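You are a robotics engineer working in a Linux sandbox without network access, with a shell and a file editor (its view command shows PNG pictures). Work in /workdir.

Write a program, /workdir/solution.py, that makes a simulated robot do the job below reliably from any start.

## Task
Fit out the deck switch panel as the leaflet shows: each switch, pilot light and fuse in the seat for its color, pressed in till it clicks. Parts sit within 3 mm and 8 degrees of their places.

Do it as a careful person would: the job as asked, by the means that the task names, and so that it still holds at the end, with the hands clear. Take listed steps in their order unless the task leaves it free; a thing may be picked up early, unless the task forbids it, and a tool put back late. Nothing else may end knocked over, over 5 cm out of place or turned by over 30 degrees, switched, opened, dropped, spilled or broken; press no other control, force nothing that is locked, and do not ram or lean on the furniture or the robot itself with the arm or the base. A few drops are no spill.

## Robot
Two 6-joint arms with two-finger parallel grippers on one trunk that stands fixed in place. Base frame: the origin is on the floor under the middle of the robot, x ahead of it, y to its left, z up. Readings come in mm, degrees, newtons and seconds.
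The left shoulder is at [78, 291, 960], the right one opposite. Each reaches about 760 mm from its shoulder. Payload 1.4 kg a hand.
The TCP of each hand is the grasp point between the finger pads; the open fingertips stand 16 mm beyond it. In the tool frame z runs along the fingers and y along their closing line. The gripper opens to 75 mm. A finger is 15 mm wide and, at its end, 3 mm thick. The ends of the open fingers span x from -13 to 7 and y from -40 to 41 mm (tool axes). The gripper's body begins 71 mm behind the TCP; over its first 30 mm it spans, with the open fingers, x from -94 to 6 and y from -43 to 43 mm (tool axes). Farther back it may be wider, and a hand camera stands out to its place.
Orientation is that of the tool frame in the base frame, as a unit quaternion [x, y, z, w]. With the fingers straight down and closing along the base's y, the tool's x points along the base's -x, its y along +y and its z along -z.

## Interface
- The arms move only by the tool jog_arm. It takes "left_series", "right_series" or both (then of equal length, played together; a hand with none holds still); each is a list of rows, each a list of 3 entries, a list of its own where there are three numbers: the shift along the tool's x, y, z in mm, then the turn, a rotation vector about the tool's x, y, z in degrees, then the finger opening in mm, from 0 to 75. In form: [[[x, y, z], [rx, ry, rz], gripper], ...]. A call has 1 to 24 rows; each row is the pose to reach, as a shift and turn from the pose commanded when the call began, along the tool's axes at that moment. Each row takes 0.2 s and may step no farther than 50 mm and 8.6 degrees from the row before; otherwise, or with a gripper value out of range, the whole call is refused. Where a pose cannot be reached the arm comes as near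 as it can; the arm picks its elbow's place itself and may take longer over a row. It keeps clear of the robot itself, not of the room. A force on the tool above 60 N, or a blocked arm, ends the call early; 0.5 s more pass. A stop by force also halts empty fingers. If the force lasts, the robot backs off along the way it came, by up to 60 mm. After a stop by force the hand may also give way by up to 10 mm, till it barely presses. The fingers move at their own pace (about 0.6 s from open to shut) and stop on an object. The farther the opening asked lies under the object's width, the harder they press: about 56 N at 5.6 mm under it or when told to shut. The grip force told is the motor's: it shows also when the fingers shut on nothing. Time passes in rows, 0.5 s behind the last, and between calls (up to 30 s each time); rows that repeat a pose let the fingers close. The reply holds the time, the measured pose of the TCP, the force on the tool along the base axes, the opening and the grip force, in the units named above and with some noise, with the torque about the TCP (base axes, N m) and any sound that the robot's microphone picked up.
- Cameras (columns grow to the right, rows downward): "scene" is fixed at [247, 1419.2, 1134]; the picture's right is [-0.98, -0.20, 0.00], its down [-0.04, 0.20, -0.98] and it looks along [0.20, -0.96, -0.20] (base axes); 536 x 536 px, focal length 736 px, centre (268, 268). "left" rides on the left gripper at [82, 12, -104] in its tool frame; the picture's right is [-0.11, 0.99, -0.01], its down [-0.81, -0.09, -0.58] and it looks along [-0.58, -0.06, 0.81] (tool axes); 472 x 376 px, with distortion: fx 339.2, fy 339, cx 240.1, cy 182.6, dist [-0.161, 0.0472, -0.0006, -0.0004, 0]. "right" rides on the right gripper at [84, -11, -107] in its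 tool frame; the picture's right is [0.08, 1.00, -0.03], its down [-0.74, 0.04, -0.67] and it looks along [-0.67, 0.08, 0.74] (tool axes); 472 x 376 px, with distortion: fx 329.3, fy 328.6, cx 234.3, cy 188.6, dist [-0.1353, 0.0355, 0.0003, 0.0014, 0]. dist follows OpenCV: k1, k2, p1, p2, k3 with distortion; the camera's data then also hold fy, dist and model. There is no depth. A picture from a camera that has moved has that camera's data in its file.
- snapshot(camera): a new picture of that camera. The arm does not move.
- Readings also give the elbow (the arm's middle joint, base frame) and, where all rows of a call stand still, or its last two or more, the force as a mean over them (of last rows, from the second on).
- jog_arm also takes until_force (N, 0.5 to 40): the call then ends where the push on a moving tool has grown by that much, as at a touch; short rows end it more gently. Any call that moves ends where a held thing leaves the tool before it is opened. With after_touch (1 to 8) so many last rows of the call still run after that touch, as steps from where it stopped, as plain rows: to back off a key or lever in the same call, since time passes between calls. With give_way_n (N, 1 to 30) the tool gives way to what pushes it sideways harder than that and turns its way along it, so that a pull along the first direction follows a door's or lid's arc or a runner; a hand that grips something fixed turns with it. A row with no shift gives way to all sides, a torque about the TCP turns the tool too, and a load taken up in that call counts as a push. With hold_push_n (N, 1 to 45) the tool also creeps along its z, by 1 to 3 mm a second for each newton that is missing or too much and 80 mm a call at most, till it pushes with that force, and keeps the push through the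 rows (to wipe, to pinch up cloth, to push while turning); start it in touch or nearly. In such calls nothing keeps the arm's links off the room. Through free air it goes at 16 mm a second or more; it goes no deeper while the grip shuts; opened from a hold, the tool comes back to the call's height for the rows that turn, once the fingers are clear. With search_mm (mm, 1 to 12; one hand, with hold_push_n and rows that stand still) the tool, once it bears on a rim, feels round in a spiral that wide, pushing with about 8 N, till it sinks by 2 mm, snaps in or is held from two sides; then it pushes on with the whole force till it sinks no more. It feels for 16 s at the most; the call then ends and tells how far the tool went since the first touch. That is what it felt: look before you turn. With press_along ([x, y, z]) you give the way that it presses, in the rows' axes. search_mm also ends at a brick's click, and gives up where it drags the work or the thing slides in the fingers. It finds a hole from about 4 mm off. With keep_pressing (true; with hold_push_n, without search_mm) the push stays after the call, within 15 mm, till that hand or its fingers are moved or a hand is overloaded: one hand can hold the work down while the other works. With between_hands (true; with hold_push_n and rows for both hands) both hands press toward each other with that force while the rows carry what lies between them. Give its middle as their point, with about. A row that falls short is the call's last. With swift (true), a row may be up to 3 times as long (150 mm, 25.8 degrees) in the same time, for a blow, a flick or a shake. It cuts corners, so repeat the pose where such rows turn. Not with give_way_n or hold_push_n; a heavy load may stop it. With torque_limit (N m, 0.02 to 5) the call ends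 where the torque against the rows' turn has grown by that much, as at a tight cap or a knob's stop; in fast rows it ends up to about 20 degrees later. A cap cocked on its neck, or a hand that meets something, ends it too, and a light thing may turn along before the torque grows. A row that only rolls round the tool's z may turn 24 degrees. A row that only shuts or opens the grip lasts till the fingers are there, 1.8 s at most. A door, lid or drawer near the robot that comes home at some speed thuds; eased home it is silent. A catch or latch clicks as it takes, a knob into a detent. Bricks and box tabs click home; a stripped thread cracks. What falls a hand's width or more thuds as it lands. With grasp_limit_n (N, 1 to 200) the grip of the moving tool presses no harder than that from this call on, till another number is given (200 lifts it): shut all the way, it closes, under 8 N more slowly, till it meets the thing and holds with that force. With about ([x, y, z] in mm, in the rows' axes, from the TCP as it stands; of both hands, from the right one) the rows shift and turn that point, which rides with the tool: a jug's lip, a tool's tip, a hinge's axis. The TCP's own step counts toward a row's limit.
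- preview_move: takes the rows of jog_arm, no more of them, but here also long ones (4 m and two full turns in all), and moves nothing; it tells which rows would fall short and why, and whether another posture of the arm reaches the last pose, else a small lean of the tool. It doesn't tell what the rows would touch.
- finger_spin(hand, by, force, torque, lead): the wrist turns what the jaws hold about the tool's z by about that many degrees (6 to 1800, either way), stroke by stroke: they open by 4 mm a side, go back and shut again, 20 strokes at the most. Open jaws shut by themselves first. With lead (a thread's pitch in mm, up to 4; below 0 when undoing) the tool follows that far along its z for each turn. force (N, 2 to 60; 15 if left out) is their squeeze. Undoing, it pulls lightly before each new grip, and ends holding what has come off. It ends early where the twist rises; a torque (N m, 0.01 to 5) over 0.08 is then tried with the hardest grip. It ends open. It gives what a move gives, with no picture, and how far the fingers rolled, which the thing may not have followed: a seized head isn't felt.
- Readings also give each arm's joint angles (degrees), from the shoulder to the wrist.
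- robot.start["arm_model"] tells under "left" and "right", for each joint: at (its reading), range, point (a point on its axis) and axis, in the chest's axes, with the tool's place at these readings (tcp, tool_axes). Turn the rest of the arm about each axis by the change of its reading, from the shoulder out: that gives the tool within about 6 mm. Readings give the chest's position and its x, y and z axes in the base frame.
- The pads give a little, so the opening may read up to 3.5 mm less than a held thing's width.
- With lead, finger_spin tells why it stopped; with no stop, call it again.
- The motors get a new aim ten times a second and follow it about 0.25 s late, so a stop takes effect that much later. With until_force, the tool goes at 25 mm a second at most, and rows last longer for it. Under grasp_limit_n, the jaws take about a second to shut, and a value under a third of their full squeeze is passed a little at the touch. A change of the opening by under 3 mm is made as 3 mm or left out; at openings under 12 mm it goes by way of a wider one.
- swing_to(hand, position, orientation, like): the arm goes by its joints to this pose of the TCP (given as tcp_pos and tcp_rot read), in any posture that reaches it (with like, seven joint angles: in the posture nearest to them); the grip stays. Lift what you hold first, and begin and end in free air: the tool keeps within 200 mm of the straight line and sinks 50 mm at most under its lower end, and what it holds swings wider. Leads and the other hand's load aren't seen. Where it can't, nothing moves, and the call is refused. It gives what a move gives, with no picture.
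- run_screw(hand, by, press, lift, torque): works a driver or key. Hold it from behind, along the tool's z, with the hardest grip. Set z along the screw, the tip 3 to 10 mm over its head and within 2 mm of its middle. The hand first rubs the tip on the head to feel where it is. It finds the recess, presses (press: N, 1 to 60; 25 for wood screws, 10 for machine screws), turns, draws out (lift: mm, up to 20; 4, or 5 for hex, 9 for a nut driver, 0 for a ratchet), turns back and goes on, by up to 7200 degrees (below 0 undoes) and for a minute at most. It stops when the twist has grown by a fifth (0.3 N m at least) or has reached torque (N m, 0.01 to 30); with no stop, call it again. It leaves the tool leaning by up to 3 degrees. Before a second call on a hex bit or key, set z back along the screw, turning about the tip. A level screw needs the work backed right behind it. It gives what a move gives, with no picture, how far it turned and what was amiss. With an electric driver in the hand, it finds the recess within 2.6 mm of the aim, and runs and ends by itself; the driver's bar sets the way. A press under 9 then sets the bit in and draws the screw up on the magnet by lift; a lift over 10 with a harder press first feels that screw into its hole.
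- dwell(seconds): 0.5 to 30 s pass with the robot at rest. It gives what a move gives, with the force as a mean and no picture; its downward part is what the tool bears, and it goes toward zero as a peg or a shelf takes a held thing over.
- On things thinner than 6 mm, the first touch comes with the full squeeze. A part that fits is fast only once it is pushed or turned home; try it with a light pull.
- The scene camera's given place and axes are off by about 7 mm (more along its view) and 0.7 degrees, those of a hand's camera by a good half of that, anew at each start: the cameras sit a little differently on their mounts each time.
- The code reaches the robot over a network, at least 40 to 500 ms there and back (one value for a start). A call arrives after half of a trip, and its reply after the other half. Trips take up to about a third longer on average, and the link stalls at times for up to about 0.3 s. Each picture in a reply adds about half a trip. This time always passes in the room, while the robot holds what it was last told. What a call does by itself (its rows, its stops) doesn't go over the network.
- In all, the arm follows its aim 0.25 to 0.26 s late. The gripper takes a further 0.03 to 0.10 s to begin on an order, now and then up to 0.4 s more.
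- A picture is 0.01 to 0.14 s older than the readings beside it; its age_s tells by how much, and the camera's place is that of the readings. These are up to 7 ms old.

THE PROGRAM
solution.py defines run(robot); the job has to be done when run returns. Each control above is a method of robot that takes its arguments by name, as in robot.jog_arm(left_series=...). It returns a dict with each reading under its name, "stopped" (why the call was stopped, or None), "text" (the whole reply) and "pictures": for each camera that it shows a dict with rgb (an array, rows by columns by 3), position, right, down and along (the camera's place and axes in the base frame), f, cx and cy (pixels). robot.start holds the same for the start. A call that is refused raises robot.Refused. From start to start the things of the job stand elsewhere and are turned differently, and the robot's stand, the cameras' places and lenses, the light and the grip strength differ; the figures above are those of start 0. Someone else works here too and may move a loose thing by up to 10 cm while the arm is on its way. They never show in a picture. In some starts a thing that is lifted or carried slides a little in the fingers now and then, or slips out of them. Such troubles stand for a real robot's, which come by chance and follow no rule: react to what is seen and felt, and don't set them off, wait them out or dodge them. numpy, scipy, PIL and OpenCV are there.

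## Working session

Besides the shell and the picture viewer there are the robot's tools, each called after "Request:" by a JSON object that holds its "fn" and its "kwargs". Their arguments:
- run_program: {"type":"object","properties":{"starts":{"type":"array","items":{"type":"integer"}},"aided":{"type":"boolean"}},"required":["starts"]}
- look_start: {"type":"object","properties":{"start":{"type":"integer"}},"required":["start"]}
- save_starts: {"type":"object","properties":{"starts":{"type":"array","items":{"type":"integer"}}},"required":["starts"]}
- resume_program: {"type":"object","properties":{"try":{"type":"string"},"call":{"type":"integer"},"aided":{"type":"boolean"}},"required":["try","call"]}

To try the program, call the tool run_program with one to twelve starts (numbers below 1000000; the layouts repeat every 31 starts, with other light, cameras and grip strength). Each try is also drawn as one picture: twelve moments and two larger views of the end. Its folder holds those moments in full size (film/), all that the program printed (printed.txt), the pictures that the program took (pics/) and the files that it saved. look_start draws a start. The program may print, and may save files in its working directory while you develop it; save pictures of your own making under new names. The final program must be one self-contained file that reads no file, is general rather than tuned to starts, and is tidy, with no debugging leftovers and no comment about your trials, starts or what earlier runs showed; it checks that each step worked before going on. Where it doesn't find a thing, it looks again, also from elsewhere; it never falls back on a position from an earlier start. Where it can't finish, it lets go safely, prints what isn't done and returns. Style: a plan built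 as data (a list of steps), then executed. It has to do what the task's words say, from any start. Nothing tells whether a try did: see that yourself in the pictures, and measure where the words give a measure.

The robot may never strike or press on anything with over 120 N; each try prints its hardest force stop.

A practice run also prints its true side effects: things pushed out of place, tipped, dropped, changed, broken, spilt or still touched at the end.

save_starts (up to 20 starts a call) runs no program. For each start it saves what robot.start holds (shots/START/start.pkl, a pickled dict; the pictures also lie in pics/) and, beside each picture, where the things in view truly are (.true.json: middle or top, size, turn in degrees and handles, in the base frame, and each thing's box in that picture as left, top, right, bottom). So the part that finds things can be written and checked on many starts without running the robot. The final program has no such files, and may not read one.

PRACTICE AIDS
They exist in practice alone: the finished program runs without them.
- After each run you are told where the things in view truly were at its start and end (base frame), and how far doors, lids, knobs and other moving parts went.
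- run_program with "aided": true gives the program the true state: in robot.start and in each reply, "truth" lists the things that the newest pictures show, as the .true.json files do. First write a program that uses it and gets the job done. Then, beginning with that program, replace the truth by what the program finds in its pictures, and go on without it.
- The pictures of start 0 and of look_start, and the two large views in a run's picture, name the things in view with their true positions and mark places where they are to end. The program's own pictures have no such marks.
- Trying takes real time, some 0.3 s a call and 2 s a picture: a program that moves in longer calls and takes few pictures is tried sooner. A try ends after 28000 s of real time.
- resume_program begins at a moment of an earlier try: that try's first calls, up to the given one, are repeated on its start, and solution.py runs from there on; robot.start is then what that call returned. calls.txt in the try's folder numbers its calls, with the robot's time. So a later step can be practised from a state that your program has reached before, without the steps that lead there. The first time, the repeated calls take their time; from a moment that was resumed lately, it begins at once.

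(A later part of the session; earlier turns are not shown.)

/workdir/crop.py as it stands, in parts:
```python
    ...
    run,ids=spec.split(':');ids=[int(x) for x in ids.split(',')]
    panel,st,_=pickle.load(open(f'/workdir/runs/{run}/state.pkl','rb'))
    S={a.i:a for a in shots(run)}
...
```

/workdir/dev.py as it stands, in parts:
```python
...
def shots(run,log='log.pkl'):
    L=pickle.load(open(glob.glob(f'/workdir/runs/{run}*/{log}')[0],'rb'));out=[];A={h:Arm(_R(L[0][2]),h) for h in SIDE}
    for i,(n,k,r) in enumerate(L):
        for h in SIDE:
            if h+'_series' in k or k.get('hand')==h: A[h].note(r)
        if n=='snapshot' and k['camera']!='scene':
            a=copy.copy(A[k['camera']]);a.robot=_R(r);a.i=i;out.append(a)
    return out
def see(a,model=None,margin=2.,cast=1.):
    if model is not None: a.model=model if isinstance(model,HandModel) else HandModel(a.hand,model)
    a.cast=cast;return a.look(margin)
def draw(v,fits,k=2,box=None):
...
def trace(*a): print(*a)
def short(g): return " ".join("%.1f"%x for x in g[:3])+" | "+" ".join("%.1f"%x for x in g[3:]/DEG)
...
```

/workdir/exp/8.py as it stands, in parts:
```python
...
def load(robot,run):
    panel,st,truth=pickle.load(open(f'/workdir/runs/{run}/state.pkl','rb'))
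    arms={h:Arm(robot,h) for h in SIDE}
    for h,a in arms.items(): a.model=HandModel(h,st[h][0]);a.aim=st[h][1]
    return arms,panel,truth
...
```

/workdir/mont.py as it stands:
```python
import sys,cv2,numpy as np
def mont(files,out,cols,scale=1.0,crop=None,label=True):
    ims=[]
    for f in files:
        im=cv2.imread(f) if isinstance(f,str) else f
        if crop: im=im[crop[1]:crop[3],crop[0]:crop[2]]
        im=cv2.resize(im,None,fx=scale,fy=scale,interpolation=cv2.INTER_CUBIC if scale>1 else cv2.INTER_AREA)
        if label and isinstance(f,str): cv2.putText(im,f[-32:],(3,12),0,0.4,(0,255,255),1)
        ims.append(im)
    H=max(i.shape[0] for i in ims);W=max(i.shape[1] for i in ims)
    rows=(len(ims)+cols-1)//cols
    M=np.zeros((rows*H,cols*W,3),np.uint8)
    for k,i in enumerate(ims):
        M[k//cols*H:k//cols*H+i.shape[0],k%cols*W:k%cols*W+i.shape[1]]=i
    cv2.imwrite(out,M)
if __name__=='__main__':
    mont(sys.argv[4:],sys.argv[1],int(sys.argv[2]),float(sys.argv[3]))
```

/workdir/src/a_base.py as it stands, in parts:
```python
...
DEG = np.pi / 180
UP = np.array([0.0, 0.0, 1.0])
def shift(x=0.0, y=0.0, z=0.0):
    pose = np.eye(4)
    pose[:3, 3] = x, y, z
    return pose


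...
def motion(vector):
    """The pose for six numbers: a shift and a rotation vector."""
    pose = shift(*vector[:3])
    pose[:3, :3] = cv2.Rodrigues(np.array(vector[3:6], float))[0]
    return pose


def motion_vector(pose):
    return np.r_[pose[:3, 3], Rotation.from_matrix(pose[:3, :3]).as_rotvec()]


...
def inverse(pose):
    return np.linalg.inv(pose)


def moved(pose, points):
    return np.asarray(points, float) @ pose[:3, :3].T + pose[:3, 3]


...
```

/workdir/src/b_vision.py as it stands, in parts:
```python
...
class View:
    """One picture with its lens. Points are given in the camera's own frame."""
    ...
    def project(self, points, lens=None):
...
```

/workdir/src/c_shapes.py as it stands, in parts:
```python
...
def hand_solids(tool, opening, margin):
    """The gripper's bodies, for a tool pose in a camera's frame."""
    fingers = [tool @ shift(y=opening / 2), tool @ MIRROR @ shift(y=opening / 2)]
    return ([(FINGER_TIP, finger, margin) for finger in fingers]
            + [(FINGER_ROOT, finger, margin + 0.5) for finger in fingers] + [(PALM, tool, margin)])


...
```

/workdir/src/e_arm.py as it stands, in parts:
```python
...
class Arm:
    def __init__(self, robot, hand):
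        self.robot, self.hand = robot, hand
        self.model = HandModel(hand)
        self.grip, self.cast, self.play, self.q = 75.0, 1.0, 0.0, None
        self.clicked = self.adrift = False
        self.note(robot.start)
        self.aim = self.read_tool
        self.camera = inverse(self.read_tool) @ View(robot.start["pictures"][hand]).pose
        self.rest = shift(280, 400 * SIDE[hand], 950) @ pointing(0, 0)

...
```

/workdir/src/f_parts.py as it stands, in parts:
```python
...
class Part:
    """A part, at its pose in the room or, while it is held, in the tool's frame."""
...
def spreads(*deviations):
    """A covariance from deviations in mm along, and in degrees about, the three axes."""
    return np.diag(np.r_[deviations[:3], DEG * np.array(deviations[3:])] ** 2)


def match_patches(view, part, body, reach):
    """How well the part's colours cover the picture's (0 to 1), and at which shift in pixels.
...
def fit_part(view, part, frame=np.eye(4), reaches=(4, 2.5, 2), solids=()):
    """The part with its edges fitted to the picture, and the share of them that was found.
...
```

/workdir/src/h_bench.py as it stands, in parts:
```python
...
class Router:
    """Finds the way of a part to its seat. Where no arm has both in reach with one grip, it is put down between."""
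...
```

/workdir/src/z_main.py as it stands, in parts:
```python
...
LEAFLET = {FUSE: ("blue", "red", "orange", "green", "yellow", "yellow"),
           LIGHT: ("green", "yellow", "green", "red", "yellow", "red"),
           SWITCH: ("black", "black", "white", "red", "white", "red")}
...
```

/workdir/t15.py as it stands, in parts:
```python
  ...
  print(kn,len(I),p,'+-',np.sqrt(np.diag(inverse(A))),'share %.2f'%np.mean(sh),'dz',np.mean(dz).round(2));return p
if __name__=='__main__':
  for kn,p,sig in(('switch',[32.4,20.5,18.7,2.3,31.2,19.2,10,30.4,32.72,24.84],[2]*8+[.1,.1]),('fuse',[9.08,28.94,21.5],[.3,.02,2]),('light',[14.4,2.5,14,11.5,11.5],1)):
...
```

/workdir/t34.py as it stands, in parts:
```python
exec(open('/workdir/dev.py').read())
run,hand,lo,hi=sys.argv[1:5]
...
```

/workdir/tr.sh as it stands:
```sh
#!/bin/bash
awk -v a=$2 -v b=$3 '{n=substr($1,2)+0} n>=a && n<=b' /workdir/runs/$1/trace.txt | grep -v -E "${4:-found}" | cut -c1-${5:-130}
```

View /workdir/start0/pics/000_scene.png

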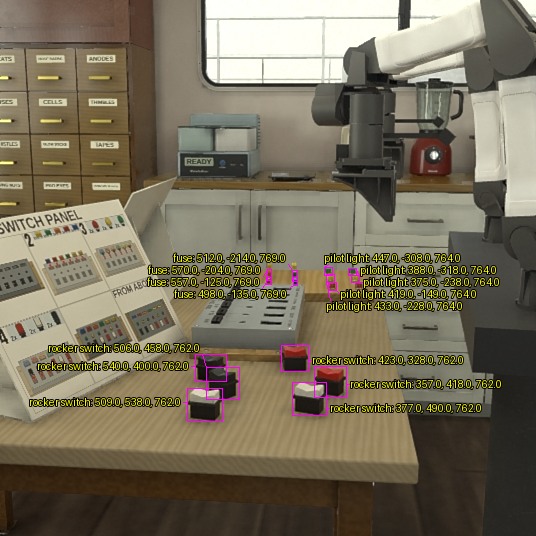

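```bash
cd /workdir && ./tr.sh 029_start20 0 235 'xxxx' 150; ./tr.sh 029_start20 650 760 'xxxx' 150
```

```text
#5 search 6
#47 search 6
#85 panel [564.7 110.7 789.1   0.    1. ] 38 chi [2.7 4.  5.2]
#101   found switch black [385.5 331.5 763.5] 8 0.94 [('sb', 0.93), ('sb', 0.93), ('sb', 0.94)]
#101   found switch black [519.4 517.2 762.2] 170 0.93 [('sb', 0.93), ('sb', 0.88)]
#101   found switch red [566.7 375.7 762.1] 172 0.87 [('sr', 0.69), ('sr', 0.81), ('sr', 0.73), ('sr', 0.87)]
#101   found switch red [479.3 398.  762.5] 16 0.82 [('sr', 0.73), ('sr', 0.82), ('sr', 0.82), ('sr', 0.8)]
#101   found switch white [594.3 440.  762.5] 31 0.82 [('sw', 0.82), ('sw', 0.73), ('sw', 0.62), ('sw', 0.64)]
#101   found switch white [436.2 493.3 763.4] 129 0.79 [('sw', 0.6), ('sw', 0.79)]
#118   found fuse red [ 530.5 -208.1  763.4] 2 0.95 [('fr', 0.83), ('fr', 0.83), ('fr', 0.95), ('fr', 0.88)]
#118   found fuse orange [ 584.7 -133.9  763. ] 1 0.93 [('fo', 0.83), ('fo', 0.57), ('fo', 0.93)]
#118   found fuse yellow [ 585.2 -207.1  763.7] 1 0.92 [('fy', 0.86), ('fy', 0.92)]
#118   found fuse blue [ 534.  -281.4  763.1] 2 0.86 [('fb', 0.79), ('fb', 0.51), ('fb', 0.8), ('fb', 0.86), ('fb', 0.79)]
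#118   found fuse yellow [ 586.1 -280.4  763.4] -1 0.86 [('fy', 0.85), ('fy', 0.86), ('fy', 0.77), ('fy', 0.85)]
#118   found light red [ 459.3 -209.6  762.5] 0 0.84 [('lr', 0.83), ('lr', 0.84), ('lr', 0.7)]
#118   found light green [ 460.6 -282.4  762.6] 0 0.82 [('lg', 0.82), ('lg', 0.81), ('lg', 0.72)]
#118   found light red [ 458.  -136.   762.5] -1 0.8 [('lr', 0.8), ('lr', 0.69), ('lr', 0.7)]
#118   found fuse green [ 531.  -135.1  763.2] 178 0.77 [('fg', 0.76), ('lg', 0.54), ('fg', 0.77), ('fg', 0.76)]
#118   found light green [ 403.5 -137.3  762.8] 0 0.76 [('lg', 0.76), ('lg', 0.76)]
#118   found light yellow [ 404.5 -209.1  762.8] 0 0.75 [('ly', 0.75), ('ly', 0.62), ('ly', 0.52)]
#118   found light yellow [ 405.2 -283.4  763.2] 0 0.62 [('ly', 0.61), ('ly', 0.62)]
#118 blue fuse in seat 1 [ 534.  -281.4  763.1] [('right', 38, 28, 5), ('left', 42, 28, 0)]
#121    part 0.99 0.90 -0.5 0.1 -0.1 | 0.1 -0.0 -0.8
#123    part 0.99 0.91 0.4 -0.1 0.2 | 0.0 -0.0 -0.0
#125    part 0.91 0.89 -0.5 0.5 -0.1 | -0.0 -0.0 -0.1
#126    part 0.94 0.89 -0.2 -0.0 0.0 | -0.0 -0.0 -0.1
#126   at part 0 -0.3 -0.0 -0.7 | 0.2 0.0 0.3
#129    held 0.98 w 27.5 0.1 -0.8 0.9 | -0.1 -0.1 0.1
#133    held 1.00 w 27.5 0.1 -0.9 0.9 | -0.2 -0.2 0.1
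#133    panel 0.96 159 2.2 -0.7 0.4 | 0.0 -0.1 -0.1
#135    held 1.00 w 27.5 0.1 -1.0 0.9 | -0.2 -0.3 0.1
#135    panel 1.00 140 0.9 0.4 0.0 | -0.0 -0.1 -0.1
#138   hover 0 3 0.2 0.1 14.8 | 0.2 0.0 -0.2
#139    down 0.7 0.2 12.3 | 0.1 -0.1 -0.1 [1.2 0.  6.6]
#140    push 6 -2.9 -0.8 -0.2 | -0.2 1.0 -0.0 [ 0.6 -1.2  1.5] False
#141    lowered -1.6 -0.2 2.6 | -0.1 -0.3 0.1 [ 4.3  2.2 -1.2]
#142    push 3 -2.9 -0.3 0.2 | -0.0 -0.0 0.2 [-1.8 -1.8  1.6] False
#143    push 0 -2.0 -0.1 2.0 | -0.0 -0.2 0.1 [ 0.9  0.7 -0.2] False
#146 blue fuse in seat 1 [608.1  -2.1 793.8] [('left', 42, 28, 0)]
#152    panel 1.00 125 -0.1 0.6 -0.1 | 0.0 -0.0 -0.0
#152    part 0.94 0.90 -0.0 0.4 0.1 | 0.3 -0.0 -0.3
#154    panel 0.95 100 0.3 0.8 -0.0 | 0.0 -0.0 -0.0
#154    part 0.97 0.91 0.5 0.2 0.1 | -0.2 -0.1 0.2
#156    panel 0.98 122 0.0 0.6 -0.1 | 0.0 -0.0 0.1
#156    part 0.94 0.91 -0.1 -0.3 0.1 | -0.2 -0.1 -0.1
#167    panel 1.00 120 0.2 0.8 0.6 | 0.0 -0.0 0.2
#167    part 0.92 0.90 0.3 0.2 0.8 | -0.2 -0.2 0.1
#167   at part 9 0.8 0.1 -0.6 | 0.0 0.1 -0.1
#170    held 0.90 w 27.5 -2.6 -0.1 -1.7 | 0.1 0.2 -0.0
#174    held 0.98 w 27.5 -2.8 -0.1 -1.6 | 0.2 -0.2 -0.1
#174    panel 0.96 156 0.1 -0.3 -0.5 | 0.0 0.0 0.0
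#176    held 0.90 w 27.5 -2.8 -0.1 -1.5 | 0.2 -0.4 -0.1
#176    panel 0.96 182 -0.0 0.2 -0.5 | 0.0 0.0 0.0
#179   hover 0 3 0.3 0.1 16.1 | 0.1 -0.4 0.4
#180    down -0.2 -0.1 11.0 | 0.0 -0.3 0.1 [-2.2  0.3  2.6]
#181    push 6 -1.5 -0.6 8.7 | -0.2 0.1 0.0 [1.7 0.1 4.3] False
#184    held 0.90 w 27.5 -2.9 -0.1 -1.5 | 0.2 -0.6 -0.1
#184    panel 0.96 182 0.2 0.2 0.5 | 0.0 -0.1 0.1
#189   hover -2 5 -1.6 -0.0 15.4 | 0.1 -0.4 0.3
#190    down -0.7 -0.6 10.1 | -0.1 -0.7 -0.2 [-0.9  0.   2.3]
#191    push 6 -1.6 -1.3 7.4 | -0.2 -0.1 -0.2 [-0.1 -0.4  4.6] False
#192    lowered -0.5 -1.4 8.4 | 0.2 -0.6 0.2 [-3.6 -0.8  4.9]
#193    push 3 -1.2 -1.9 7.2 | 0.1 -0.4 -0.0 [-2.4  0.6  5.2] False
#194    stroke 11 -1.3 -2.1 4.0 | 0.1 -0.3 -0.2 [-0.1 -0.6  3.6] False
#195    stroke 16 -1.3 -1.7 2.4 | 0.3 -0.1 -0.2 [-4.6  1.   4.4] False
#196    stroke 22 -1.1 -1.4 -0.4 | -0.1 -0.2 -0.2 [-0.6 -0.2  2.9] True
#197    push 0 -0.5 -0.3 0.4 | -0.0 -0.3 -0.1 [-0.4  0.8 -0.8] True
#200 red fuse in seat 2 [ 530.5 -208.1  763.4] [('right', 38, 28, 5), ('left', 42, 28, 1)]
#204    part 1.00 0.85 1.8 -0.5 -0.4 | 0.0 -0.0 -0.9
#206    part 1.00 0.90 0.0 -0.3 0.2 | 0.0 0.0 0.2
#208    part 0.97 0.88 -0.2 0.6 -0.0 | -0.0 -0.0 -0.0
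#213    part 0.92 0.89 0.2 -0.1 0.4 | -0.0 -0.0 -0.1
#213   at part 4 -0.7 -0.6 -0.2 | 0.0 -0.0 0.2
#216    held 0.88 w 27.5 0.6 -0.8 0.2 | -0.1 -0.1 0.0
#220    held 0.98 w 27.5 0.5 -0.9 0.3 | -0.1 -0.3 0.1
#220    panel 0.97 153 1.6 0.3 0.6 | -0.0 -0.1 -0.0
#222    held 0.98 w 27.5 0.5 -0.9 0.3 | -0.2 -0.4 0.1
#222    panel 1.00 134 1.5 0.0 0.5 | -0.0 -0.1 -0.1
#225   hover 0 3 0.1 0.4 15.6 | 0.1 0.1 0.2
#226    down 1.0 -0.4 11.7 | -0.1 -0.3 -0.1 [-1.2  0.2  4.2]
#227    push 6 -3.0 -0.4 1.8 | -0.1 0.9 0.0 [2.8 0.  1.4] False
#228    lowered -1.5 0.2 2.0 | 0.3 -0.4 0.0 [2.4 1.4 0.8]
#229    push 3 -2.4 -0.1 -0.0 | -0.0 0.3 0.1 [1.7 0.9 3.5] False
#230    push 0 -1.5 0.2 2.5 | 0.0 0.2 -0.0 [-2.8 -2.5 -0.1] False
#233 red fuse in seat 2 [608.1  -2.1 793.8] [('left', 42, 28, 1)]
#652 red light in seat 6 [ 459.3 -209.6  762.5] [('right', 28, 15, 5)]
#655    part 0.95 0.76 2.1 -2.1 -0.3 | 0.0 -0.0 0.0
#657    part 0.95 0.77 0.5 0.8 -0.1 | -0.0 -0.0 -0.0
#659    part 1.00 0.63 0.1 -0.0 -0.1 | -0.0 0.0 0.0
#660    part 1.00 0.63 0.0 0.0 -0.0 | -0.0 0.0 0.0
#660   at part 0 -0.5 -0.2 -0.1 | -0.1 -0.1 -0.0
#663    held 0.98 w 13.5 1.7 -0.4 0.9 | -0.0 -0.5 0.0
#667    held 0.93 w 13.5 1.9 -0.3 0.9 | -0.0 -0.5 0.0
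#667    panel 0.99 128 0.9 0.5 0.1 | -0.0 -0.0 -0.0
#669    held 0.98 w 13.5 1.9 -0.3 0.9 | -0.1 -0.6 0.0
#669    panel 1.00 114 0.9 0.3 -0.1 | -0.1 -0.0 -0.0
#672   hover 0 3 0.2 -0.3 16.2 | -0.2 0.2 0.0
#673    down 2.1 0.9 13.4 | 0.2 -0.5 0.0 [-0.2  1.4  3. ]
#674    push 6 -1.4 -0.1 0.6 | -0.3 0.9 0.2 [0.  0.3 0.3] False
#675    lowered 0.2 0.8 1.4 | 0.2 -0.3 -0.2 [3.8 2.1 0.9]
#676    push 3 -0.7 0.5 -0.5 | -0.0 0.3 -0.1 [-1.6 -0.9  2.2] True
#677    push 0 -0.3 0.4 0.5 | -0.0 0.3 -0.1 [-0.5  0.9 -2.9] True
#680 black switch in seat 1 [385.5 331.5 763.5] [('left', 18, 19, 0)]
#685    part 1.00 0.85 1.2 -1.0 -0.5 | -0.0 0.0 -0.1
#687    part 0.99 0.92 0.4 -0.0 -0.1 | 0.0 0.0 -0.1
#689    part 1.00 0.89 0.3 -0.1 -0.1 | -0.0 0.0 0.0
#691    part 1.00 0.89 0.4 -0.2 0.4 | -0.0 0.0 -0.1
#691   at part 1 -0.1 0.3 0.1 | 0.1 -0.5 0.1
#694    held 1.00 w 18.1 0.1 -0.2 -0.0 | -0.0 0.9 0.0
#698    held 0.95 w 18.1 0.1 -0.3 0.0 | -0.0 0.9 0.0
#698    panel 0.98 129 -0.5 -0.3 -0.2 | 0.0 -0.0 0.0
#700    held 0.74 w 18.1 0.1 -0.3 0.0 | -0.0 1.2 0.0
#700    panel 1.00 107 0.4 0.4 -0.2 | 0.0 -0.0 0.0
#701   hover 0 1 0.0 0.2 20.7 | -0.2 0.1 0.0
#702    down -0.1 -0.6 8.8 | 0.1 0.1 0.0 [0.2 0.  1.2]
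#703    lowered 0.7 -1.0 1.3 | -0.0 -0.1 -0.0 [0.2 0.4 3.3]
#704    push 3 0.3 -0.9 0.8 | -0.1 -0.0 -0.0 [-1.2  0.   2.8] False
#705    stroke 11 0.3 -0.7 1.1 | -0.1 0.0 -0.0 [ 1.3 -0.7  4.3] False
#706    stroke 16 0.0 -0.5 0.9 | -0.1 0.0 0.0 [0.2 0.3 4.6] False
#707    stroke 22 0.1 -0.9 0.9 | -0.2 0.0 0.0 [-0.9  0.4  6. ] False
#708    stroke 28 0.1 -0.6 0.7 | -0.1 0.1 0.0 [-0.3 -0.2  6.6] False
#709    stroke 33 0.0 -0.7 0.9 | -0.1 0.1 0.1 [-0.7  1.   2.9] False
#710    stroke 37 0.2 -0.8 -0.6 | -0.1 0.2 0.1 [-1.1  0.6  7.4] True
#711    push 0 0.6 -0.8 0.2 | -0.1 0.1 0.1 [-2.5 -0.6 -0.2] True
#714 black switch in seat 2 [519.4 517.2 762.2] [('left', 18, 19, 1)]
#717    part 1.00 0.94 0.4 0.5 -0.1 | -0.0 0.0 -0.0
#719    part 1.00 0.94 0.1 0.1 0.3 | 0.0 0.0 -0.1
#721    part 1.00 0.91 0.3 0.4 0.2 | -0.0 0.1 0.0
#724    part 1.00 0.92 -0.2 0.2 0.1 | -0.0 0.1 0.0
#724   at part 2 0.5 0.4 0.2 | 0.2 -0.7 0.2
#727    held 1.00 w 18.1 0.5 0.3 -0.0 | 0.2 -1.0 0.1
#732    held 0.92 w 18.1 0.5 0.3 0.2 | 0.3 -0.9 0.1
#732    panel 0.97 124 0.1 0.0 -0.1 | 0.0 -0.0 0.0
#734    held 0.95 w 18.1 0.6 0.3 0.1 | 0.3 -1.2 0.1
#734    panel 1.00 102 0.4 0.8 -0.3 | 0.0 -0.0 0.0
#744   hover 0 9 -0.7 -0.3 20.4 | 0.0 0.1 -0.2
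#745    down 0.3 -0.3 10.7 | -0.0 -0.1 -0.0 [-0.6 -0.5  0.1]
#746    lowered 0.8 -0.4 1.2 | -0.0 -0.2 -0.0 [-1.5  0.3  3.9]
#747    push 3 0.5 -0.6 0.9 | -0.1 -0.0 -0.0 [-1.8  0.3  3.5] False
#748    stroke 11 0.2 -0.8 0.6 | -0.0 0.2 0.0 [-3.2 -0.3  5.6] False
#749    stroke 16 0.4 -0.7 1.2 | 0.0 0.0 0.0 [-0.3  0.1  3.8] False
#750    stroke 22 0.4 -1.0 0.7 | 0.0 0.4 0.0 [-1.3  0.3  7.4] False
#751    stroke 28 0.4 -2.0 1.1 | -0.2 0.5 -0.2 [ 1.8 -0.2  5.8] False
#752    stroke 33 0.6 -1.6 1.1 | -0.1 0.4 -0.1 [0.9 0.3 5.8] False
#753    stroke 37 0.0 -1.4 -0.1 | -0.3 -0.1 -0.0 [ 1.5 -0.4  6.5] True
#754    push 0 0.5 -1.3 0.4 | -0.2 -0.2 -0.0 [-0.7  0.4 -0.6] True
#757 white switch in seat 3 [594.3 440.  762.5] [('left', 22, 19, 2)]
#760    part 0.94 0.77 -0.3 1.4 0.3 | -0.0 0.0 0.3
```

```bash
cd /workdir && for s in 5 8 12 20; do echo == $s; grep -E '!!|in seat' runs/029_start$s/trace.txt | grep -v REFIT | cut -c1-170 | head -60; done | head -150; cat exp/e31.py
```

```text
== 5
#120 blue fuse in seat 1 [ 538.2 -174.5  756.5] [('right', 36, 27, 4), ('left', 36, 27, 0)]
#148 blue fuse in seat 1 [586.4 -10.2 787.3] [('left', 36, 27, 0)]
#188 red fuse in seat 2 [ 609.8 -297.7  757.4] [('right', 36, 27, 4), ('left', 36, 27, 1)]
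#221 red fuse in seat 2 [586.4 -10.2 787.3] [('left', 36, 27, 1)]
#256 orange fuse in seat 3 [ 528.7 -262.8  756.9] [('right', 52, 27, 2)]
#286 green fuse in seat 4 [ 564.8 -324.2  757.3] [('right', 44, 27, 3)]
#315 yellow fuse in seat 5 [ 491.1 -201.5  757.1] [('right', 36, 27, 4)]
#345 yellow fuse in seat 6 [ 574.3 -236.5  757. ] [('right', 32, 27, 5)]
#386 green light in seat 1 [ 431.3 -236.8  757. ] [('left', 40, 14, 0)]
#423 !! jog_arm stopped in row 10 (left hand): the arm was blocked; the commanded pose is now the measured one []
#428 !! SETBACK green light in seat 1 stopped in row 10 (left hand): the arm was blocked; the commanded pose is now the measured one
#449 green light in seat 1 [547.9 168.9 782.7] [('left', 20, 14, 0)]
#492 green light in seat 1 [547.9 168.9 782.7] [('left', 20, 14, 0)]
#537 yellow light in seat 2 [ 383.4 -264.2  757.2] [('left', 40, 14, 1)]
#570 !! jog_arm stopped in row 9 (left hand): the arm was blocked; the commanded pose is now the measured one []
#575 !! SETBACK yellow light in seat 2 stopped in row 9 (left hand): the arm was blocked; the commanded pose is now the measured one
#596 green light in seat 3 [ 421.7 -326.5  757.1] [('right', 36, 14, 2)]
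#661 !! jog_arm stopped in row 10 (right hand): the arm was blocked (hand on something outside); the commanded pose is now the measured one []
#666 !! SETBACK green light in seat 3 stopped in row 10 (right hand): the arm was blocked (hand on something outside); the commanded pose is now the measured one
#687 green light in seat 3 [548.2  79.3 782.7] [('left', 20, 14, 2)]
#737 red light in seat 4 [ 458.5 -387.3  756.6] [('right', 32, 14, 3)]
#775 yellow light in seat 5 [ 467.1 -298.4  757.4] [('right', 26, 14, 4)]
#808 red light in seat 6 [ 503.7 -360.7  756.8] [('right', 22, 14, 5)]
#845 black switch in seat 1 [348.3 149.7 757.9] [('left', 18, 18, 0)]
#915 black switch in seat 1 [504.  168.8 782.7] [('left', 18, 18, 0)]
#920 !! SETBACK black switch in seat 1 the part is not where it was
#940 black switch in seat 1 [504.1 169.1 782.6] [('left', 18, 18, 0)]
#1116 !! SETBACK black switch in seat 1 the part does not go into its hole
#1120 black switch in seat 2 [504.  168.8 782.7] [('left', 18, 18, 1)]
#1123 !! SETBACK black switch in seat 2 the part is not where it was
#1143 black switch in seat 2 [504.  168.8 782.7] [('left', 18, 18, 1)]
#1146 !! SETBACK black switch in seat 2 the part is not where it was
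#1150 white switch in seat 3 [602.2 304.1 756.1] [('left', 20, 18, 2)]
#1329 !! SETBACK white switch in seat 3 the part does not go into its hole
#1349 white switch in seat 3 [504.2  79.2 782.7] [('left', 18, 18, 2)]
#1352 !! SETBACK white switch in seat 3 the part is not where it was
#1356 red switch in seat 4 [579.6 390.4 755.7] [('left', 20, 18, 3)]
#1536 !! SETBACK red switch in seat 4 the part does not go into its hole
#1556 red switch in seat 4 [504.3  34.4 782.7] [('left', 20, 18, 3)]
#1559 !! SETBACK red switch in seat 4 the part is not where it was
#1563 white switch in seat 5 [504.2  79.2 782.7] [('left', 22, 18, 4)]
#1566 !! SETBACK white switch in seat 5 the part is not where it was
#1586 white switch in seat 5 [504.2  79.2 782.7] [('left', 22, 18, 4)]
#1589 !! SETBACK white switch in seat 5 the part is not where it was
#1593 red switch in seat 6 [504.3  34.4 782.7] [('right', 28, 18, 5)]
#1598 !! SETBACK red switch in seat 6 the part is not where it was
#1620 red switch in seat 6 [504.3  34.4 782.7] [('right', 28, 18, 5)]
#1625 !! SETBACK red switch in seat 6 the part is not where it was
== 8
#120 blue fuse in seat 1 [ 695.1 -279.   747.9] [('right', 44, 28, 4), ('left', 34, 28, 0)]
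#148 blue fuse in seat 1 [603.5  47.3 779.5] [('left', 34, 28, 0)]
#192 !! jog_arm stopped in row 8 (left hand): the force on the tool passed its limit at 60 N (the readings are from after the stop); the commanded pose is now the measure
#197 !! SETBACK blue fuse in seat 1 stopped in row 8 (left hand): the force on the tool passed its limit at 60 N (the readings are from after the stop); the commanded pos
#218 red fuse in seat 2 [ 629.7 -217.4  748.6] [('right', 38, 28, 5), ('left', 40, 28, 1)]
#315 red fuse in seat 2 [606.6   1.6 779.5] [('left', 40, 28, 1)]
#356 !! jog_arm stopped in row 9 (left hand): the arm was blocked; the commanded pose is now the measured one []
#361 !! SETBACK red fuse in seat 2 stopped in row 9 (left hand): the arm was blocked; the commanded pose is now the measured one
#382 red fuse in seat 2 [594.  184.5 779.5] [('left', 22, 28, 1)]
#388 !! SETBACK red fuse in seat 2 the part is not where it was
#392 orange fuse in seat 3 [ 662.3 -138.   749.4] [('right', 38, 28, 5), ('left', 40, 28, 2)]
#400 !! SETBACK orange fuse in seat 3 the part is not where it was
#420 orange fuse in seat 3 [ 664.2 -136.8  748.3] [('right', 38, 28, 5), ('left', 40, 28, 2)]
#427 !! SETBACK orange fuse in seat 3 the part is not where it was
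#431 green fuse in seat 4 [ 678.1 -208.6  748.8] [('right', 38, 28, 5), ('left', 40, 28, 3)]
#491 !! jog_arm None ['right hand out of reach, approached as far as the arm can: row 1 (row 1: the arm is stretched; short by 12.0 mm and 1.0 degrees)']
#506 green fuse in seat 4 [606.6   1.6 779.5] [('left', 40, 28, 3)]
#586 yellow fuse in seat 5 [ 613.1 -146.9  749.1] [('right', 44, 28, 4)]
#617 !! jog_arm stopped in row 10 (right hand): the arm was blocked; the commanded pose is now the measured one []
#622 !! SETBACK yellow fuse in seat 5 stopped in row 10 (right hand): the arm was blocked; the commanded pose is now the measured one
#643 yellow fuse in seat 5 [603.5  47.3 779.5] [('left', 34, 28, 4)]
#693 !! jog_arm stopped in row 11 (left hand): the arm was blocked (hand on something outside); the commanded pose is now the measured one []
#698 !! SETBACK yellow fuse in seat 5 stopped in row 11 (left hand): the arm was blocked (hand on something outside); the commanded pose is now the measured one
#702 yellow fuse in seat 6 [ 640.8 -290.2  749.3] [('right', 38, 28, 5)]
#750 !! jog_arm None ['right hand out of reach, approached as far as the arm can: row 16 (row 16: the arm is stretched; short by 40.0 mm and 6.0 degrees)']
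#753 !! jog_arm stopped in row 11 (right hand): the arm was blocked; the commanded pose is now the measured one []
#756 !! jog_arm None ['heard: thud']
#758 !! SETBACK yellow fuse in seat 6 stopped in row 11 (right hand): the arm was blocked; the commanded pose is now the measured one
#779 yellow fuse in seat 6 [606.6   1.6 779.5] [('right', 40, 28, 5)]
#784 !! SETBACK yellow fuse in seat 6 the part is not where it was
#788 green light in seat 1 [ 489.2 -172.9  748.2] [('left', 38, 15, 0)]
#812 !! SETBACK green light in seat 1 the part is not in the fingers
#834 green light in seat 1 [ 489.5 -172.5  748.2] [('left', 38, 15, 0)]
#885 yellow light in seat 2 [ 542.6 -161.2  748.3] [('left', 44, 15, 1)]
#981 green light in seat 3 [ 557.4 -233.4  748.4] [('right', 44, 15, 2)]
#1015 red light in seat 4 [ 504.6 -244.6  748.1] [('right', 38, 15, 3)]
#1052 yellow light in seat 5 [ 519.5 -314.9  748.5] [('right', 32, 15, 4)]
#1100 red light in seat 6 [ 572.5 -305.   748.4] [('right', 28, 15, 5)]
#1132 black switch in seat 1 [399.7 481.5 748.9] [('left', 18, 19, 0)]
#1245 black switch in seat 2 [493.9 520.3 748.5] [('left', 18, 19, 1)]
#1418 !! SETBACK black switch in seat 2 the part does not go into its hole
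#1438 black switch in seat 2 [510.3 178.7 774.7] [('left', 18, 19, 1)]
#1443 !! SETBACK black switch in seat 2 the part is not where it was
#1447 white switch in seat 3 [332.4 209.5 748.4] [('left', 18, 19, 2)]
#1558 red switch in seat 4 [346.2 269.2 748.2] [('left', 18, 19, 3)]
#1737 !! SETBACK red switch in seat 4 the part does not go into its hole
#1757 red switch in seat 4 [516.6  87.3 774.7] [('left', 20, 19, 3)]
#1760 !! SETBACK red switch in seat 4 the part is not where it was
#1764 white switch in seat 5 [479.4 317.5 748.6] [('left', 20, 19, 4)]
#1876 red switch in seat 6 [516.6  87.3 774.7] [('left', 24, 19, 5)]
#1879 !! SETBACK red switch in seat 6 the part is not where it was
#1899 red switch in seat 6 [516.6  87.3 774.7] [('left', 24, 19, 5)]
#1902 !! SETBACK red switch in seat 6 the part is not where it was
== 12
#121 blue fuse in seat 1 [ 597.1 -210.2  759.5] [('right', 46, 31, 4), ('left', 34, 31, 0)]
#154 blue fuse in seat 1 [601.3  56.3 792.9] [('left', 34, 31, 0)]
#189 red fuse in seat 2 [ 661.7 -135.   758.5] [('right', 46, 31, 4), ('left', 34, 31, 1)]
#201 !! SETBACK red fuse in seat 2 the part is not where it was
#221 red fuse in seat 2 [ 663.4 -133.2  758.8] [('right', 46, 31, 4), ('left', 34, 31, 1)]
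#231 !! SETBACK red fuse in seat 2 the part is not where it was
#235 orange fuse in seat 3 [ 650.  -295.3  759.1] [('right', 46, 31, 4), ('left', 34, 31, 2)]
#242 !! SETBACK orange fuse in seat 3 the part is not where it was
#262 orange fuse in seat 3 [ 648.8 -295.6  759.3] [('right', 46, 31, 4), ('left', 34, 31, 2)]
#271 !! SETBACK orange fuse in seat 3 the part is not where it was
#275 green fuse in seat 4 [ 603.4 -129.9  758. ] [('right', 46, 31, 4), ('left', 34, 31, 3)]
#316 green fuse in seat 4 [601.3  56.3 792.9] [('left', 34, 31, 3)]
#356 !! jog_arm stopped in row 5 (left hand): the force on the tool passed its limit at 60 N (the readings are from after the stop); the commanded pose is now the measure
#361 !! SETBACK green fuse in seat 4 stopped in row 5 (left hand): the force on the tool passed its limit at 60 N (the readings are from after the stop); the commanded po
#382 yellow fuse in seat 5 [ 590.9 -291.4  759.1] [('right', 46, 31, 4)]
#432 yellow fuse in seat 6 [ 655.9 -214.4  759.4] [('right', 40, 31, 5)]
#490 green light in seat 1 [ 523.2 -123.1  758.3] [('left', 36, 16, 0)]
#529 yellow light in seat 2 [ 463.5 -119.2  758.7] [('left', 28, 16, 1)]
#568 green light in seat 3 [ 517.2 -204.1  758.3] [('right', 46, 16, 2)]
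#611 red light in seat 4 [ 451.5 -280.4  758.1] [('right', 38, 16, 3)]
#666 yellow light in seat 5 [ 457.3 -199.3  758.6] [('right', 34, 16, 4)]
#703 red light in seat 6 [ 510.9 -285.3  758.5] [('right', 28, 16, 5)]
#746 black switch in seat 1 [421.3 501.5 759. ] [('left', 18, 21, 0)]
#781 black switch in seat 2 [530.9 454.1 757.7] [('left', 18, 21, 1)]
#813 white switch in seat 3 [457.2 363.1 758.8] [('left', 18, 21, 2)]
#853 red switch in seat 4 [324.7 335.7 758.4] [('left', 18, 21, 3)]
#891 white switch in seat 5 [387.2 216.5 758.7] [('left', 20, 33, 4)]
#928 red switch in seat 6 [602.2 482.3 757.9] [('left', 26, 21, 5)]
== 20
#118 blue fuse in seat 1 [ 534.  -281.4  763.1] [('right', 38, 28, 5), ('left', 42, 28, 0)]
#146 blue fuse in seat 1 [608.1  -2.1 793.8] [('left', 42, 28, 0)]
#200 red fuse in seat 2 [ 530.5 -208.1  763.4] [('right', 38, 28, 5), ('left', 42, 28, 1)]
#233 red fuse in seat 2 [608.1  -2.1 793.8] [('left', 42, 28, 1)]
#268 orange fuse in seat 3 [ 584.7 -133.9  763. ] [('right', 38, 28, 5), ('left', 42, 28, 2)]
#306 orange fuse in seat 3 [608.1  -2.1 793.8] [('left', 42, 28, 2)]
#345 green fuse in seat 4 [ 531.  -135.1  763.2] [('left', 50, 28, 3)]
#380 yellow fuse in seat 5 [ 586.1 -280.4  763.4] [('right', 44, 28, 4)]
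#424 yellow fuse in seat 6 [ 585.2 -207.1  763.7] [('right', 38, 28, 5)]
#456 green light in seat 1 [ 403.5 -137.3  762.8] [('left', 22, 15, 0)]
#488 yellow light in seat 2 [ 404.5 -209.1  762.8] [('left', 34, 15, 1)]
#524 green light in seat 3 [ 460.6 -282.4  762.6] [('right', 44, 15, 2)]
#553 red light in seat 4 [ 458.  -136.   762.5] [('left', 28, 15, 3)]
#582 yellow light in seat 5 [ 405.2 -283.4  763.2] [('right', 32, 15, 4)]
#652 red light in seat 6 [ 459.3 -209.6  762.5] [('right', 28, 15, 5)]
#680 black switch in seat 1 [385.5 331.5 763.5] [('left', 18, 19, 0)]
#714 black switch in seat 2 [519.4 517.2 762.2] [('left', 18, 19, 1)]

def run(robot):
    job=resumed(robot,'022_start5/state.pkl')
    b=job.bench;R,L=job.arms['right'],job.arms['left']
    s=b.seat(LIGHT,2).pose
    R.set_grip(0.)
    tool=pointing(38*DEG,36*DEG);tip=np.array([5,0,16.])
    at=lambda z: shift(*(s[:3,3]+[0,0,z]-moved(tool,tip)))@tool
    def goal(force):
        pose=at(14.5);q = R.model.readings_at(pose)
        torques = jacobian(R.hand, q).T @ (-force * np.r_[UP, np.cross(pose[:3, :3] @ tip, UP)])
        return np.r_[R.q[0], q[1:]] + torques * (1 / STIFFNESS + R.model.give / 1000)
    ready=False
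    for f,hold in ((20,2),(26,2),(30,2),(34,2),(38,2),(42,2),(46,2),(50,2),(42,4),(42,8),(36,10)):
        if not ready:
            R.move(at(35));R.move(at(25));R.home_in(at(19),tip,(.8,1,2));R.move(at(14),2);R.push(at(14.5),tip,4);ready=True
        base=R.command
        n=int(np.abs(goal(f)-base).max()/DEG/3.3)+1
        up=list(np.linspace(base,goal(f),n+1))
        try: R.jog(up[1:]+up[-1:]*hold+up[::-1][1:])
        except Setback:
            R.swing(R.model.readings_at(at(50)));ready=False
        except robot.Refused: pass
        trace(f,hold,n,short(gap(at(14.5),R.tool,tip)),R.force,R.clicked,np.linalg.norm(gap(R.read_tool,tool_pose('right',goal(f)))[:3]))
        R.look()
    R.move(at(50))
```

```bash
cd /workdir && ./tr.sh 029_start12 382 432 'xxxx' 150; python - <<'E'
import pickle
L=pickle.load(open('/workdir/runs/029_start12/log.pkl','rb'))
for i in (355,356,357,358,359):
    n,k,r=L[i];print(i,n,len(k.get('left_series',[])),r['left_tcp_pos'],r['left_contact_force'],r['left_finger_force'],[l for l in r['text'].split('\n') if not l.startswith(('left_','right_','chest'))])
E
```

```text
#382   found fuse orange [ 650.8 -295.8  759.1] -5 0.95 [('fo', 0.9), ('fo', 0.82), ('fo', 0.85), ('fo', 0.95)]
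#382   found fuse yellow [ 590.9 -291.4  759.1] -3 0.93 [('fy', 0.91), ('fy', 0.84), ('fy', 0.93), ('fy', 0.84), ('fy', 0.88)]
#382   found fuse yellow [ 655.9 -214.4  759.4] -3 0.92 [('fy', 0.55), ('ly', 0.61), ('fy', 0.86), ('fy', 0.92)]
#382   found light red [ 510.9 -285.3  758.5] 0 0.91 [('lr', 0.61), ('lr', 0.77), ('lr', 0.91), ('lr', 0.8)]
#382   found light red [ 451.5 -280.4  758.1] -1 0.89 [('lr', 0.81), ('lr', 0.89), ('lr', 0.89), ('lr', 0.75)]
#382   found light yellow [ 457.3 -199.3  758.6] 0 0.88 [('ly', 0.88), ('ly', 0.76), ('ly', 0.67)]
#382   found fuse red [ 661.9 -134.6  758.5] -4 0.85 [('fr', 0.85)]
#382   found light green [ 523.2 -123.1  758.3] 0 0.81 [('lg', 0.81), ('lg', 0.54)]
#382   found light green [ 517.2 -204.1  758.3] 0 0.79 [('lg', 0.78), ('lg', 0.79), ('lg', 0.71)]
#382   found light yellow [ 463.5 -119.2  758.7] 0 0.78 [('ly', 0.78), ('ly', 0.68)]
#382 yellow fuse in seat 5 [ 590.9 -291.4  759.1] [('right', 46, 31, 4)]
#385    part 0.91 0.96 -2.8 0.0 0.3 | -0.0 0.0 -1.1
#387    part 0.85 0.91 0.6 -0.3 -0.0 | 0.0 0.0 -0.7
#389    part 0.91 0.90 0.4 0.5 -0.4 | -0.0 -0.0 0.2
#400    part 0.87 0.91 0.7 -0.0 -0.1 | -0.1 0.0 -0.0
#400   at part 9 -0.8 0.5 0.5 | 0.5 -0.3 0.0
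#403    held 0.55 w 30.4 0.2 0.2 -1.5 | 0.1 0.4 -0.0
#403    !! REFIT 0.88 0.7 0.2 -11.4 | 0.1 5.8 -0.0
#408    held 0.96 w 30.4 0.6 0.2 -11.3 | 0.3 7.1 -0.1
#408    panel 0.98 101 -1.0 -0.1 -0.3 | -0.0 -0.0 -0.0
#410    held 0.88 w 30.4 0.6 0.2 -11.3 | 0.3 7.7 -0.1
#410    panel 1.00 146 -1.2 0.0 -0.4 | -0.1 0.0 -0.1
#420   hover 0 9 -0.0 1.5 16.3 | 0.1 1.3 0.3
#421    down 0.2 1.1 12.7 | -0.0 -0.0 0.2 [2.  2.  1.7]
#422    push 6 -2.2 2.4 9.5 | 0.2 0.8 0.6 [ 0.7 -0.3  3.8] False
#423    lowered 0.0 2.6 11.8 | -0.1 -1.0 -0.6 [-2.4 -0.6  5.3]
#424    push 3 -0.6 2.9 10.7 | -0.3 -0.6 -0.5 [-0.7 -1.7  3.7] False
#425    stroke 11 -2.5 3.7 5.6 | -0.7 0.0 0.4 [-1.4 -2.5  2.4] False
#426    stroke 16 -3.0 4.3 4.0 | -0.6 0.1 0.6 [-2.2 -2.1  4.1] False
#427    stroke 22 -2.6 3.6 3.0 | -0.5 -0.1 0.7 [-1.8 -1.6  4.5] False
#428    stroke 28 -2.8 3.3 -0.9 | -0.5 -0.0 0.6 [0.  0.8 3.7] True
#429    push 0 -1.7 2.8 0.8 | -0.6 0.0 0.5 [ 2.3 -0.3 -3. ] True
#432 yellow fuse in seat 6 [ 655.9 -214.4  759.4] [('right', 40, 31, 5)]
355 jog_arm 8 [591.1, 103.5, 822.4] [-1.5, -0.3, 7.8] 59.9 ['t: 686.9', "left joints allow a turn about the tool's z of: [150.0, -90.0]"]
356 jog_arm 10 [591.0, 102.0, 819.8] [-1.2, 1.4, 4.9] 59.9 ['t: 688.5', "left joints allow a turn about the tool's z of: [150.0, -90.0]", 'heard: snap', 'stops so far: 1, the hardest at 60 N', 'stopped in row 5 (left hand): the force on the tool passed its limit at 60 N (the readings are from after the stop); the commanded pose is now the measured one']
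357 swing_to 0 [591.5, 103.2, 819.9] [-2.3, 0.6, 2.9] 60.1 ['t: 689.5', 'stops so far: 1, the hardest at 60 N']
358 jog_arm 4 [591.5, 103.0, 820.1] [-1.8, 1.8, -1.5] 59.8 ['t: 691.0', "left joints allow a turn about the tool's z of: [150.0, -90.0]", 'stops so far: 1, the hardest at 60 N']
359 jog_arm 6 [591.4, 103.0, 820.4] [-2.3, 1.6, -0.7] 0.0 ['t: 693.1', "left joints allow a turn about the tool's z of: [150.0, -90.0]", 'stops so far: 1, the hardest at 60 N']
```

```bash
cd /workdir && cat > t40.py <<'E'
# collect held looks from run traces
exec(open('/workdir/dev.py').read())
import re
out=[]
for run in sys.argv[1:]:
    panel,st,_=pickle.load(open(f'/workdir/runs/{run}/state.pkl','rb'))
    S={a.i:a for a in shots(run)}
    K={k.name:k for k in LEAFLET};first=False
    for l in open(f'/workdir/runs/{run}/trace.txt'):
        m=re.match(r"#(\d+) (\w+) (\w+) in seat \d \[.*?\] \[\('(\w+)', (\d+), (\d+)",l)
        if m:
            kind=K[m[3]];part=Part(kind,m[2],panel[4]);lean=int(m[5]);w=int(m[6])
            heading=min(kind.grips,key=lambda h:abs(kind.grips[h]*panel[4]-w))
            R=Router.__new__(Router);R.part=part;grasp=R.grasp(heading,lean);first=True
        m=re.match(r"#(\d+) +held (\S+) w (\S+) (.*)",l)
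        if m:
            v=np.array([float(x) for x in m[4].replace('|','').split()]);v[3:]*=DEG
            if first: v0=v;first=False
            a=S[int(m[1])];view=see(a,st[a.hand][0],2,st[a.hand][2])
            out.append((run[4:],a.i,kind.name,part.colour,part.scale,grasp,v0,a.robot.start['pictures'][a.hand],st[a.hand][2],view.pose,view.tool,view.lens,a.opening))
    del S
pickle.dump(out,open('held.pkl','wb'));print(len(out))
E
python t40.py 029_start5 029_start8 029_start12 029_start20
cat > t41.py <<'E'
exec(open('/workdir/dev.py').read())
H=pickle.load(open('held.pkl','rb'));K={k.name:k for k in LEAFLET}
def mk(h):
    run,i,kn,col,sc,grasp,v0,pic,cast,pose,tool,lens,op=h
    view=View(pic,cast);view.pose,view.tool,view.lens=pose,tool,lens;view.hand_solids=hand_solids(inverse(pose)@tool,op,2)
    return view,Part(K[kn],col,sc,inverse(grasp)@motion(v0),spreads(.5,.5,.5,.5,1,.5)),grasp
if __name__=='__main__':
  last=None;rows=[]
  for h in H:
    key=(h[0],h[6].tobytes())
    n=0 if key!=last else n+1;last=key
    if n>2: continue
    view,held,grasp=mk(h)
    def judge(g):
        seen,share=fit_part(view,g,view.tool)
        return seen,share,match_patches(view,seen,inverse(view.pose)@view.tool@seen.body,1)[0]
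    s0=judge(held)
    down=view.tool[:3,:3].T@-UP*[1,0,1]
    alt=max((judge(replace(held,pose=shift(*d*down)@held.pose,doubt=spreads(1.2,.3,1.2,.3,4,.3))) for d in range(3,16,2)),key=lambda r:r[1]+r[2])
    rows.append((alt[1]+alt[2]-s0[1]-s0[2],h[0],h[1],h[2],h[3],round(s0[1],2),round(float(s0[2]),2),round(alt[1],2),round(float(alt[2]),2),short(motion_vector(inverse(held.pose)@alt[0].pose))))
  rows.sort(reverse=True)
  for r in rows[:14]: print('%.2f'%r[0],*r[1:])
  print(len(rows))
  for r in sorted(rows,key=lambda r:r[5]+r[6])[:12]: print('%.2f'%r[0],*r[1:])
E
time python t41.py
```

```text
322
0.88 start12 408 fuse yellow 0.42 0.57 0.95 0.92 -0.9 -0.0 -9.7 | 0.1 8.0 -0.0
0.82 start12 410 fuse yellow 0.35 0.58 0.86 0.89 -0.3 -0.0 -9.3 | 0.1 2.6 -0.0
0.73 start12 403 fuse yellow 0.51 0.59 0.88 0.95 0.2 -0.0 -10.1 | 0.0 5.2 -0.0
0.27 start20 254 fuse red 0.75 0.85 1.0 0.87 0.2 -0.1 -0.8 | -0.0 7.6 0.0
0.24 start8 1273 switch black 0.37 0.78 0.57 0.82 -0.3 -0.9 -10.3 | -0.1 2.2 0.1
0.22 start20 250 fuse red 0.8 0.85 1.0 0.87 0.4 -0.1 -0.8 | -0.0 6.0 0.0
0.17 start8 1071 light yellow 0.6 0.63 0.72 0.67 0.0 -0.1 -1.5 | -0.0 3.0 0.0
0.14 start8 1275 switch black 0.27 0.73 0.38 0.76 -1.1 -0.7 -9.2 | -0.1 2.4 0.1
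0.14 start12 798 switch black 0.84 0.83 0.94 0.88 -1.2 0.1 -1.9 | 0.2 7.0 -0.0
0.12 start8 1117 light red 0.58 0.68 0.68 0.7 0.5 -0.1 -1.8 | -0.0 1.7 0.0
0.10 start20 826 switch red 0.88 0.8 0.87 0.92 -1.5 -0.0 -2.2 | -0.0 11.4 -0.0
0.09 start12 830 switch white 0.95 0.73 0.87 0.9 -2.0 0.3 -2.5 | 0.1 11.2 -0.0
0.09 start5 758 light red 0.74 0.6 0.81 0.62 0.7 -0.3 -3.0 | -0.1 -0.6 0.0
0.07 start8 1268 switch black 0.32 0.74 0.27 0.86 -1.2 -0.7 -9.0 | -0.1 3.2 0.1
240
-0.18 start20 567 light red 0.23 0.48 0.21 0.32 0.9 -0.0 -2.2 | -0.0 -2.5 0.0
-0.23 start20 571 light red 0.32 0.45 0.26 0.27 0.1 -0.0 -2.8 | -0.0 0.1 -0.0
-0.19 start20 573 light red 0.32 0.52 0.25 0.39 0.4 -0.0 -2.6 | 0.0 -0.5 0.0
0.82 start12 410 fuse yellow 0.35 0.58 0.86 0.89 -0.3 -0.0 -9.3 | 0.1 2.6 -0.0
0.88 start12 408 fuse yellow 0.42 0.57 0.95 0.92 -0.9 -0.0 -9.7 | 0.1 8.0 -0.0
0.14 start8 1275 switch black 0.27 0.73 0.38 0.76 -1.1 -0.7 -9.2 | -0.1 2.4 0.1
0.07 start8 1268 switch black 0.32 0.74 0.27 0.86 -1.2 -0.7 -9.0 | -0.1 3.2 0.1
-0.06 start5 756 light red 0.55 0.52 0.53 0.48 -0.2 0.1 -2.8 | 0.0 1.3 -0.0
-0.12 start5 1171 switch white 0.53 0.55 0.46 0.51 1.4 0.1 -1.3 | 0.0 -2.3 0.0
-0.05 start8 862 light green 0.52 0.57 0.52 0.52 -1.0 -0.2 -3.8 | -0.0 2.2 0.0
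0.73 start12 403 fuse yellow 0.51 0.59 0.88 0.95 0.2 -0.0 -10.1 | 0.0 5.2 -0.0
-0.04 start5 715 light green 0.46 0.66 0.44 0.64 0.4 0.1 -2.1 | -0.0 3.2 0.0
real	0m32.045s
user	0m31.637s
sys	0m0.476s
```

```bash
cd /workdir && cat > t42.py <<'E'
__name__='x'
exec(open('/workdir/t41.py').read())
ims=[]
for key in [('start20',567),('start8',1273),('start5',756),('start20',254),('start8',1071),('start20',826),('start5',1171),('start12',408)]:
    h=[h for h in H if h[:2]==key][0]
    view,held,grasp=mk(h)
    seen,share=fit_part(view,held,view.tool)
    c=view.project(moved(inverse(view.pose)@view.tool,[4,0,18]))
    ims.append(draw(view,view.fits,2.2,(c[0],c[1],130,130)))
mont(ims,'v/a.png',4)
E
python t42.py; ./tr.sh 029_start20 553 582; ./tr.sh 029_start20 240 256
```

```text
#553 red light in seat 4 [ 458.  -136.   762.5] [('left', 28, 15, 3)]
#559    part 0.95 0.84 4.0 -1.9 -0.7 | 0.0 0.0 -0.3
#561    part 1.00 0.87 -0.4 -0.0 0.2 | -0.0 -0.0 -0.1
#563    part 0.93 0.85 -0.1 0.0 0.6 | 0.0 0.0 -0.1
#564    part 0.95 0.84 0.0 -0.0 0.0 | 0.0 0.0 0.0
#564   at part 0 0.4 -0.0 0.3 | -0.0 -0.1 0.2
#567    held 0.42 w 13.5 -1.6 1.1 -4.0 | 0.4 0.5 -0.0
#567    !! REFIT 1.00 -0.2 -0.7 -0.8 | 0.5 0.9 0.0
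#571    held 0.93 w 13.5 -0.1 -0.7 -0.8 | 0.4 0.8 -0.0
#571    panel 1.00 133 0.3 1.0 -0.5 | 0.0 0.0 0.1
#573    held 0.83 w 13.5 0.1 -1.0 -1.1 | 0.5 0.8 -0.0
#573    panel 0.99 151 -0.3 0.1 -0.1 | 0.0 -0.0 0.0
#574   hover 0 1 0.5 0.3 16.9 | -0.1 0.2 0.1
#575    down 0.6 -1.2 5.9 | -0.1 -0.2 -0.1 [-0.6 -0.8  1. ]
#576    lowered 1.0 -1.4 0.2 | -0.1 -0.3 -0.1 [-2.2  0.8  1.1]
#577    push 3 0.5 -1.5 -0.4 | -0.2 -0.1 -0.1 [-0.1 -0.6  2.3] False
#578    stroke 11 1.0 -1.3 -1.2 | 0.1 0.1 -0.0 [-1.1 -0.1  5. ] True
#579    push 0 1.3 -1.4 -0.4 | 0.1 -0.0 -0.0 [-0.1  0.6  0.6] True
#582 yellow light in seat 5 [ 405.2 -283.4  763.2] [('right', 32, 15, 4)]
#241    panel 0.95 106 -0.0 0.8 -0.1 | 0.0 0.0 -0.0
#241    part 0.95 0.83 -0.0 -0.4 0.2 | 0.2 -0.0 -0.2
#243    panel 1.00 120 -0.2 -0.2 -0.2 | 0.0 0.0 0.0
#243    part 0.92 0.82 -0.2 -1.1 0.2 | -0.1 -0.1 -0.3
#247    panel 1.00 124 0.1 -0.3 1.1 | 0.0 -0.0 0.1
#247    part 0.96 0.76 0.4 -0.0 1.4 | -0.3 -0.0 0.1
#247   at part 3 -0.4 -0.0 -1.4 | 0.2 0.3 -0.4
#250    held 0.80 w 27.5 0.4 -0.2 1.3 | -0.1 -0.6 0.0
#254    held 0.85 w 27.5 0.3 -0.2 1.3 | -0.1 -0.8 0.0
#254    panel 0.98 191 -0.0 0.2 -0.3 | 0.0 0.0 0.1
#256    held 0.76 w 27.5 0.2 -0.2 1.3 | -0.2 -0.8 0.1
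#256    panel 0.96 199 -0.1 0.4 -0.4 | 0.0 0.0 0.1
```

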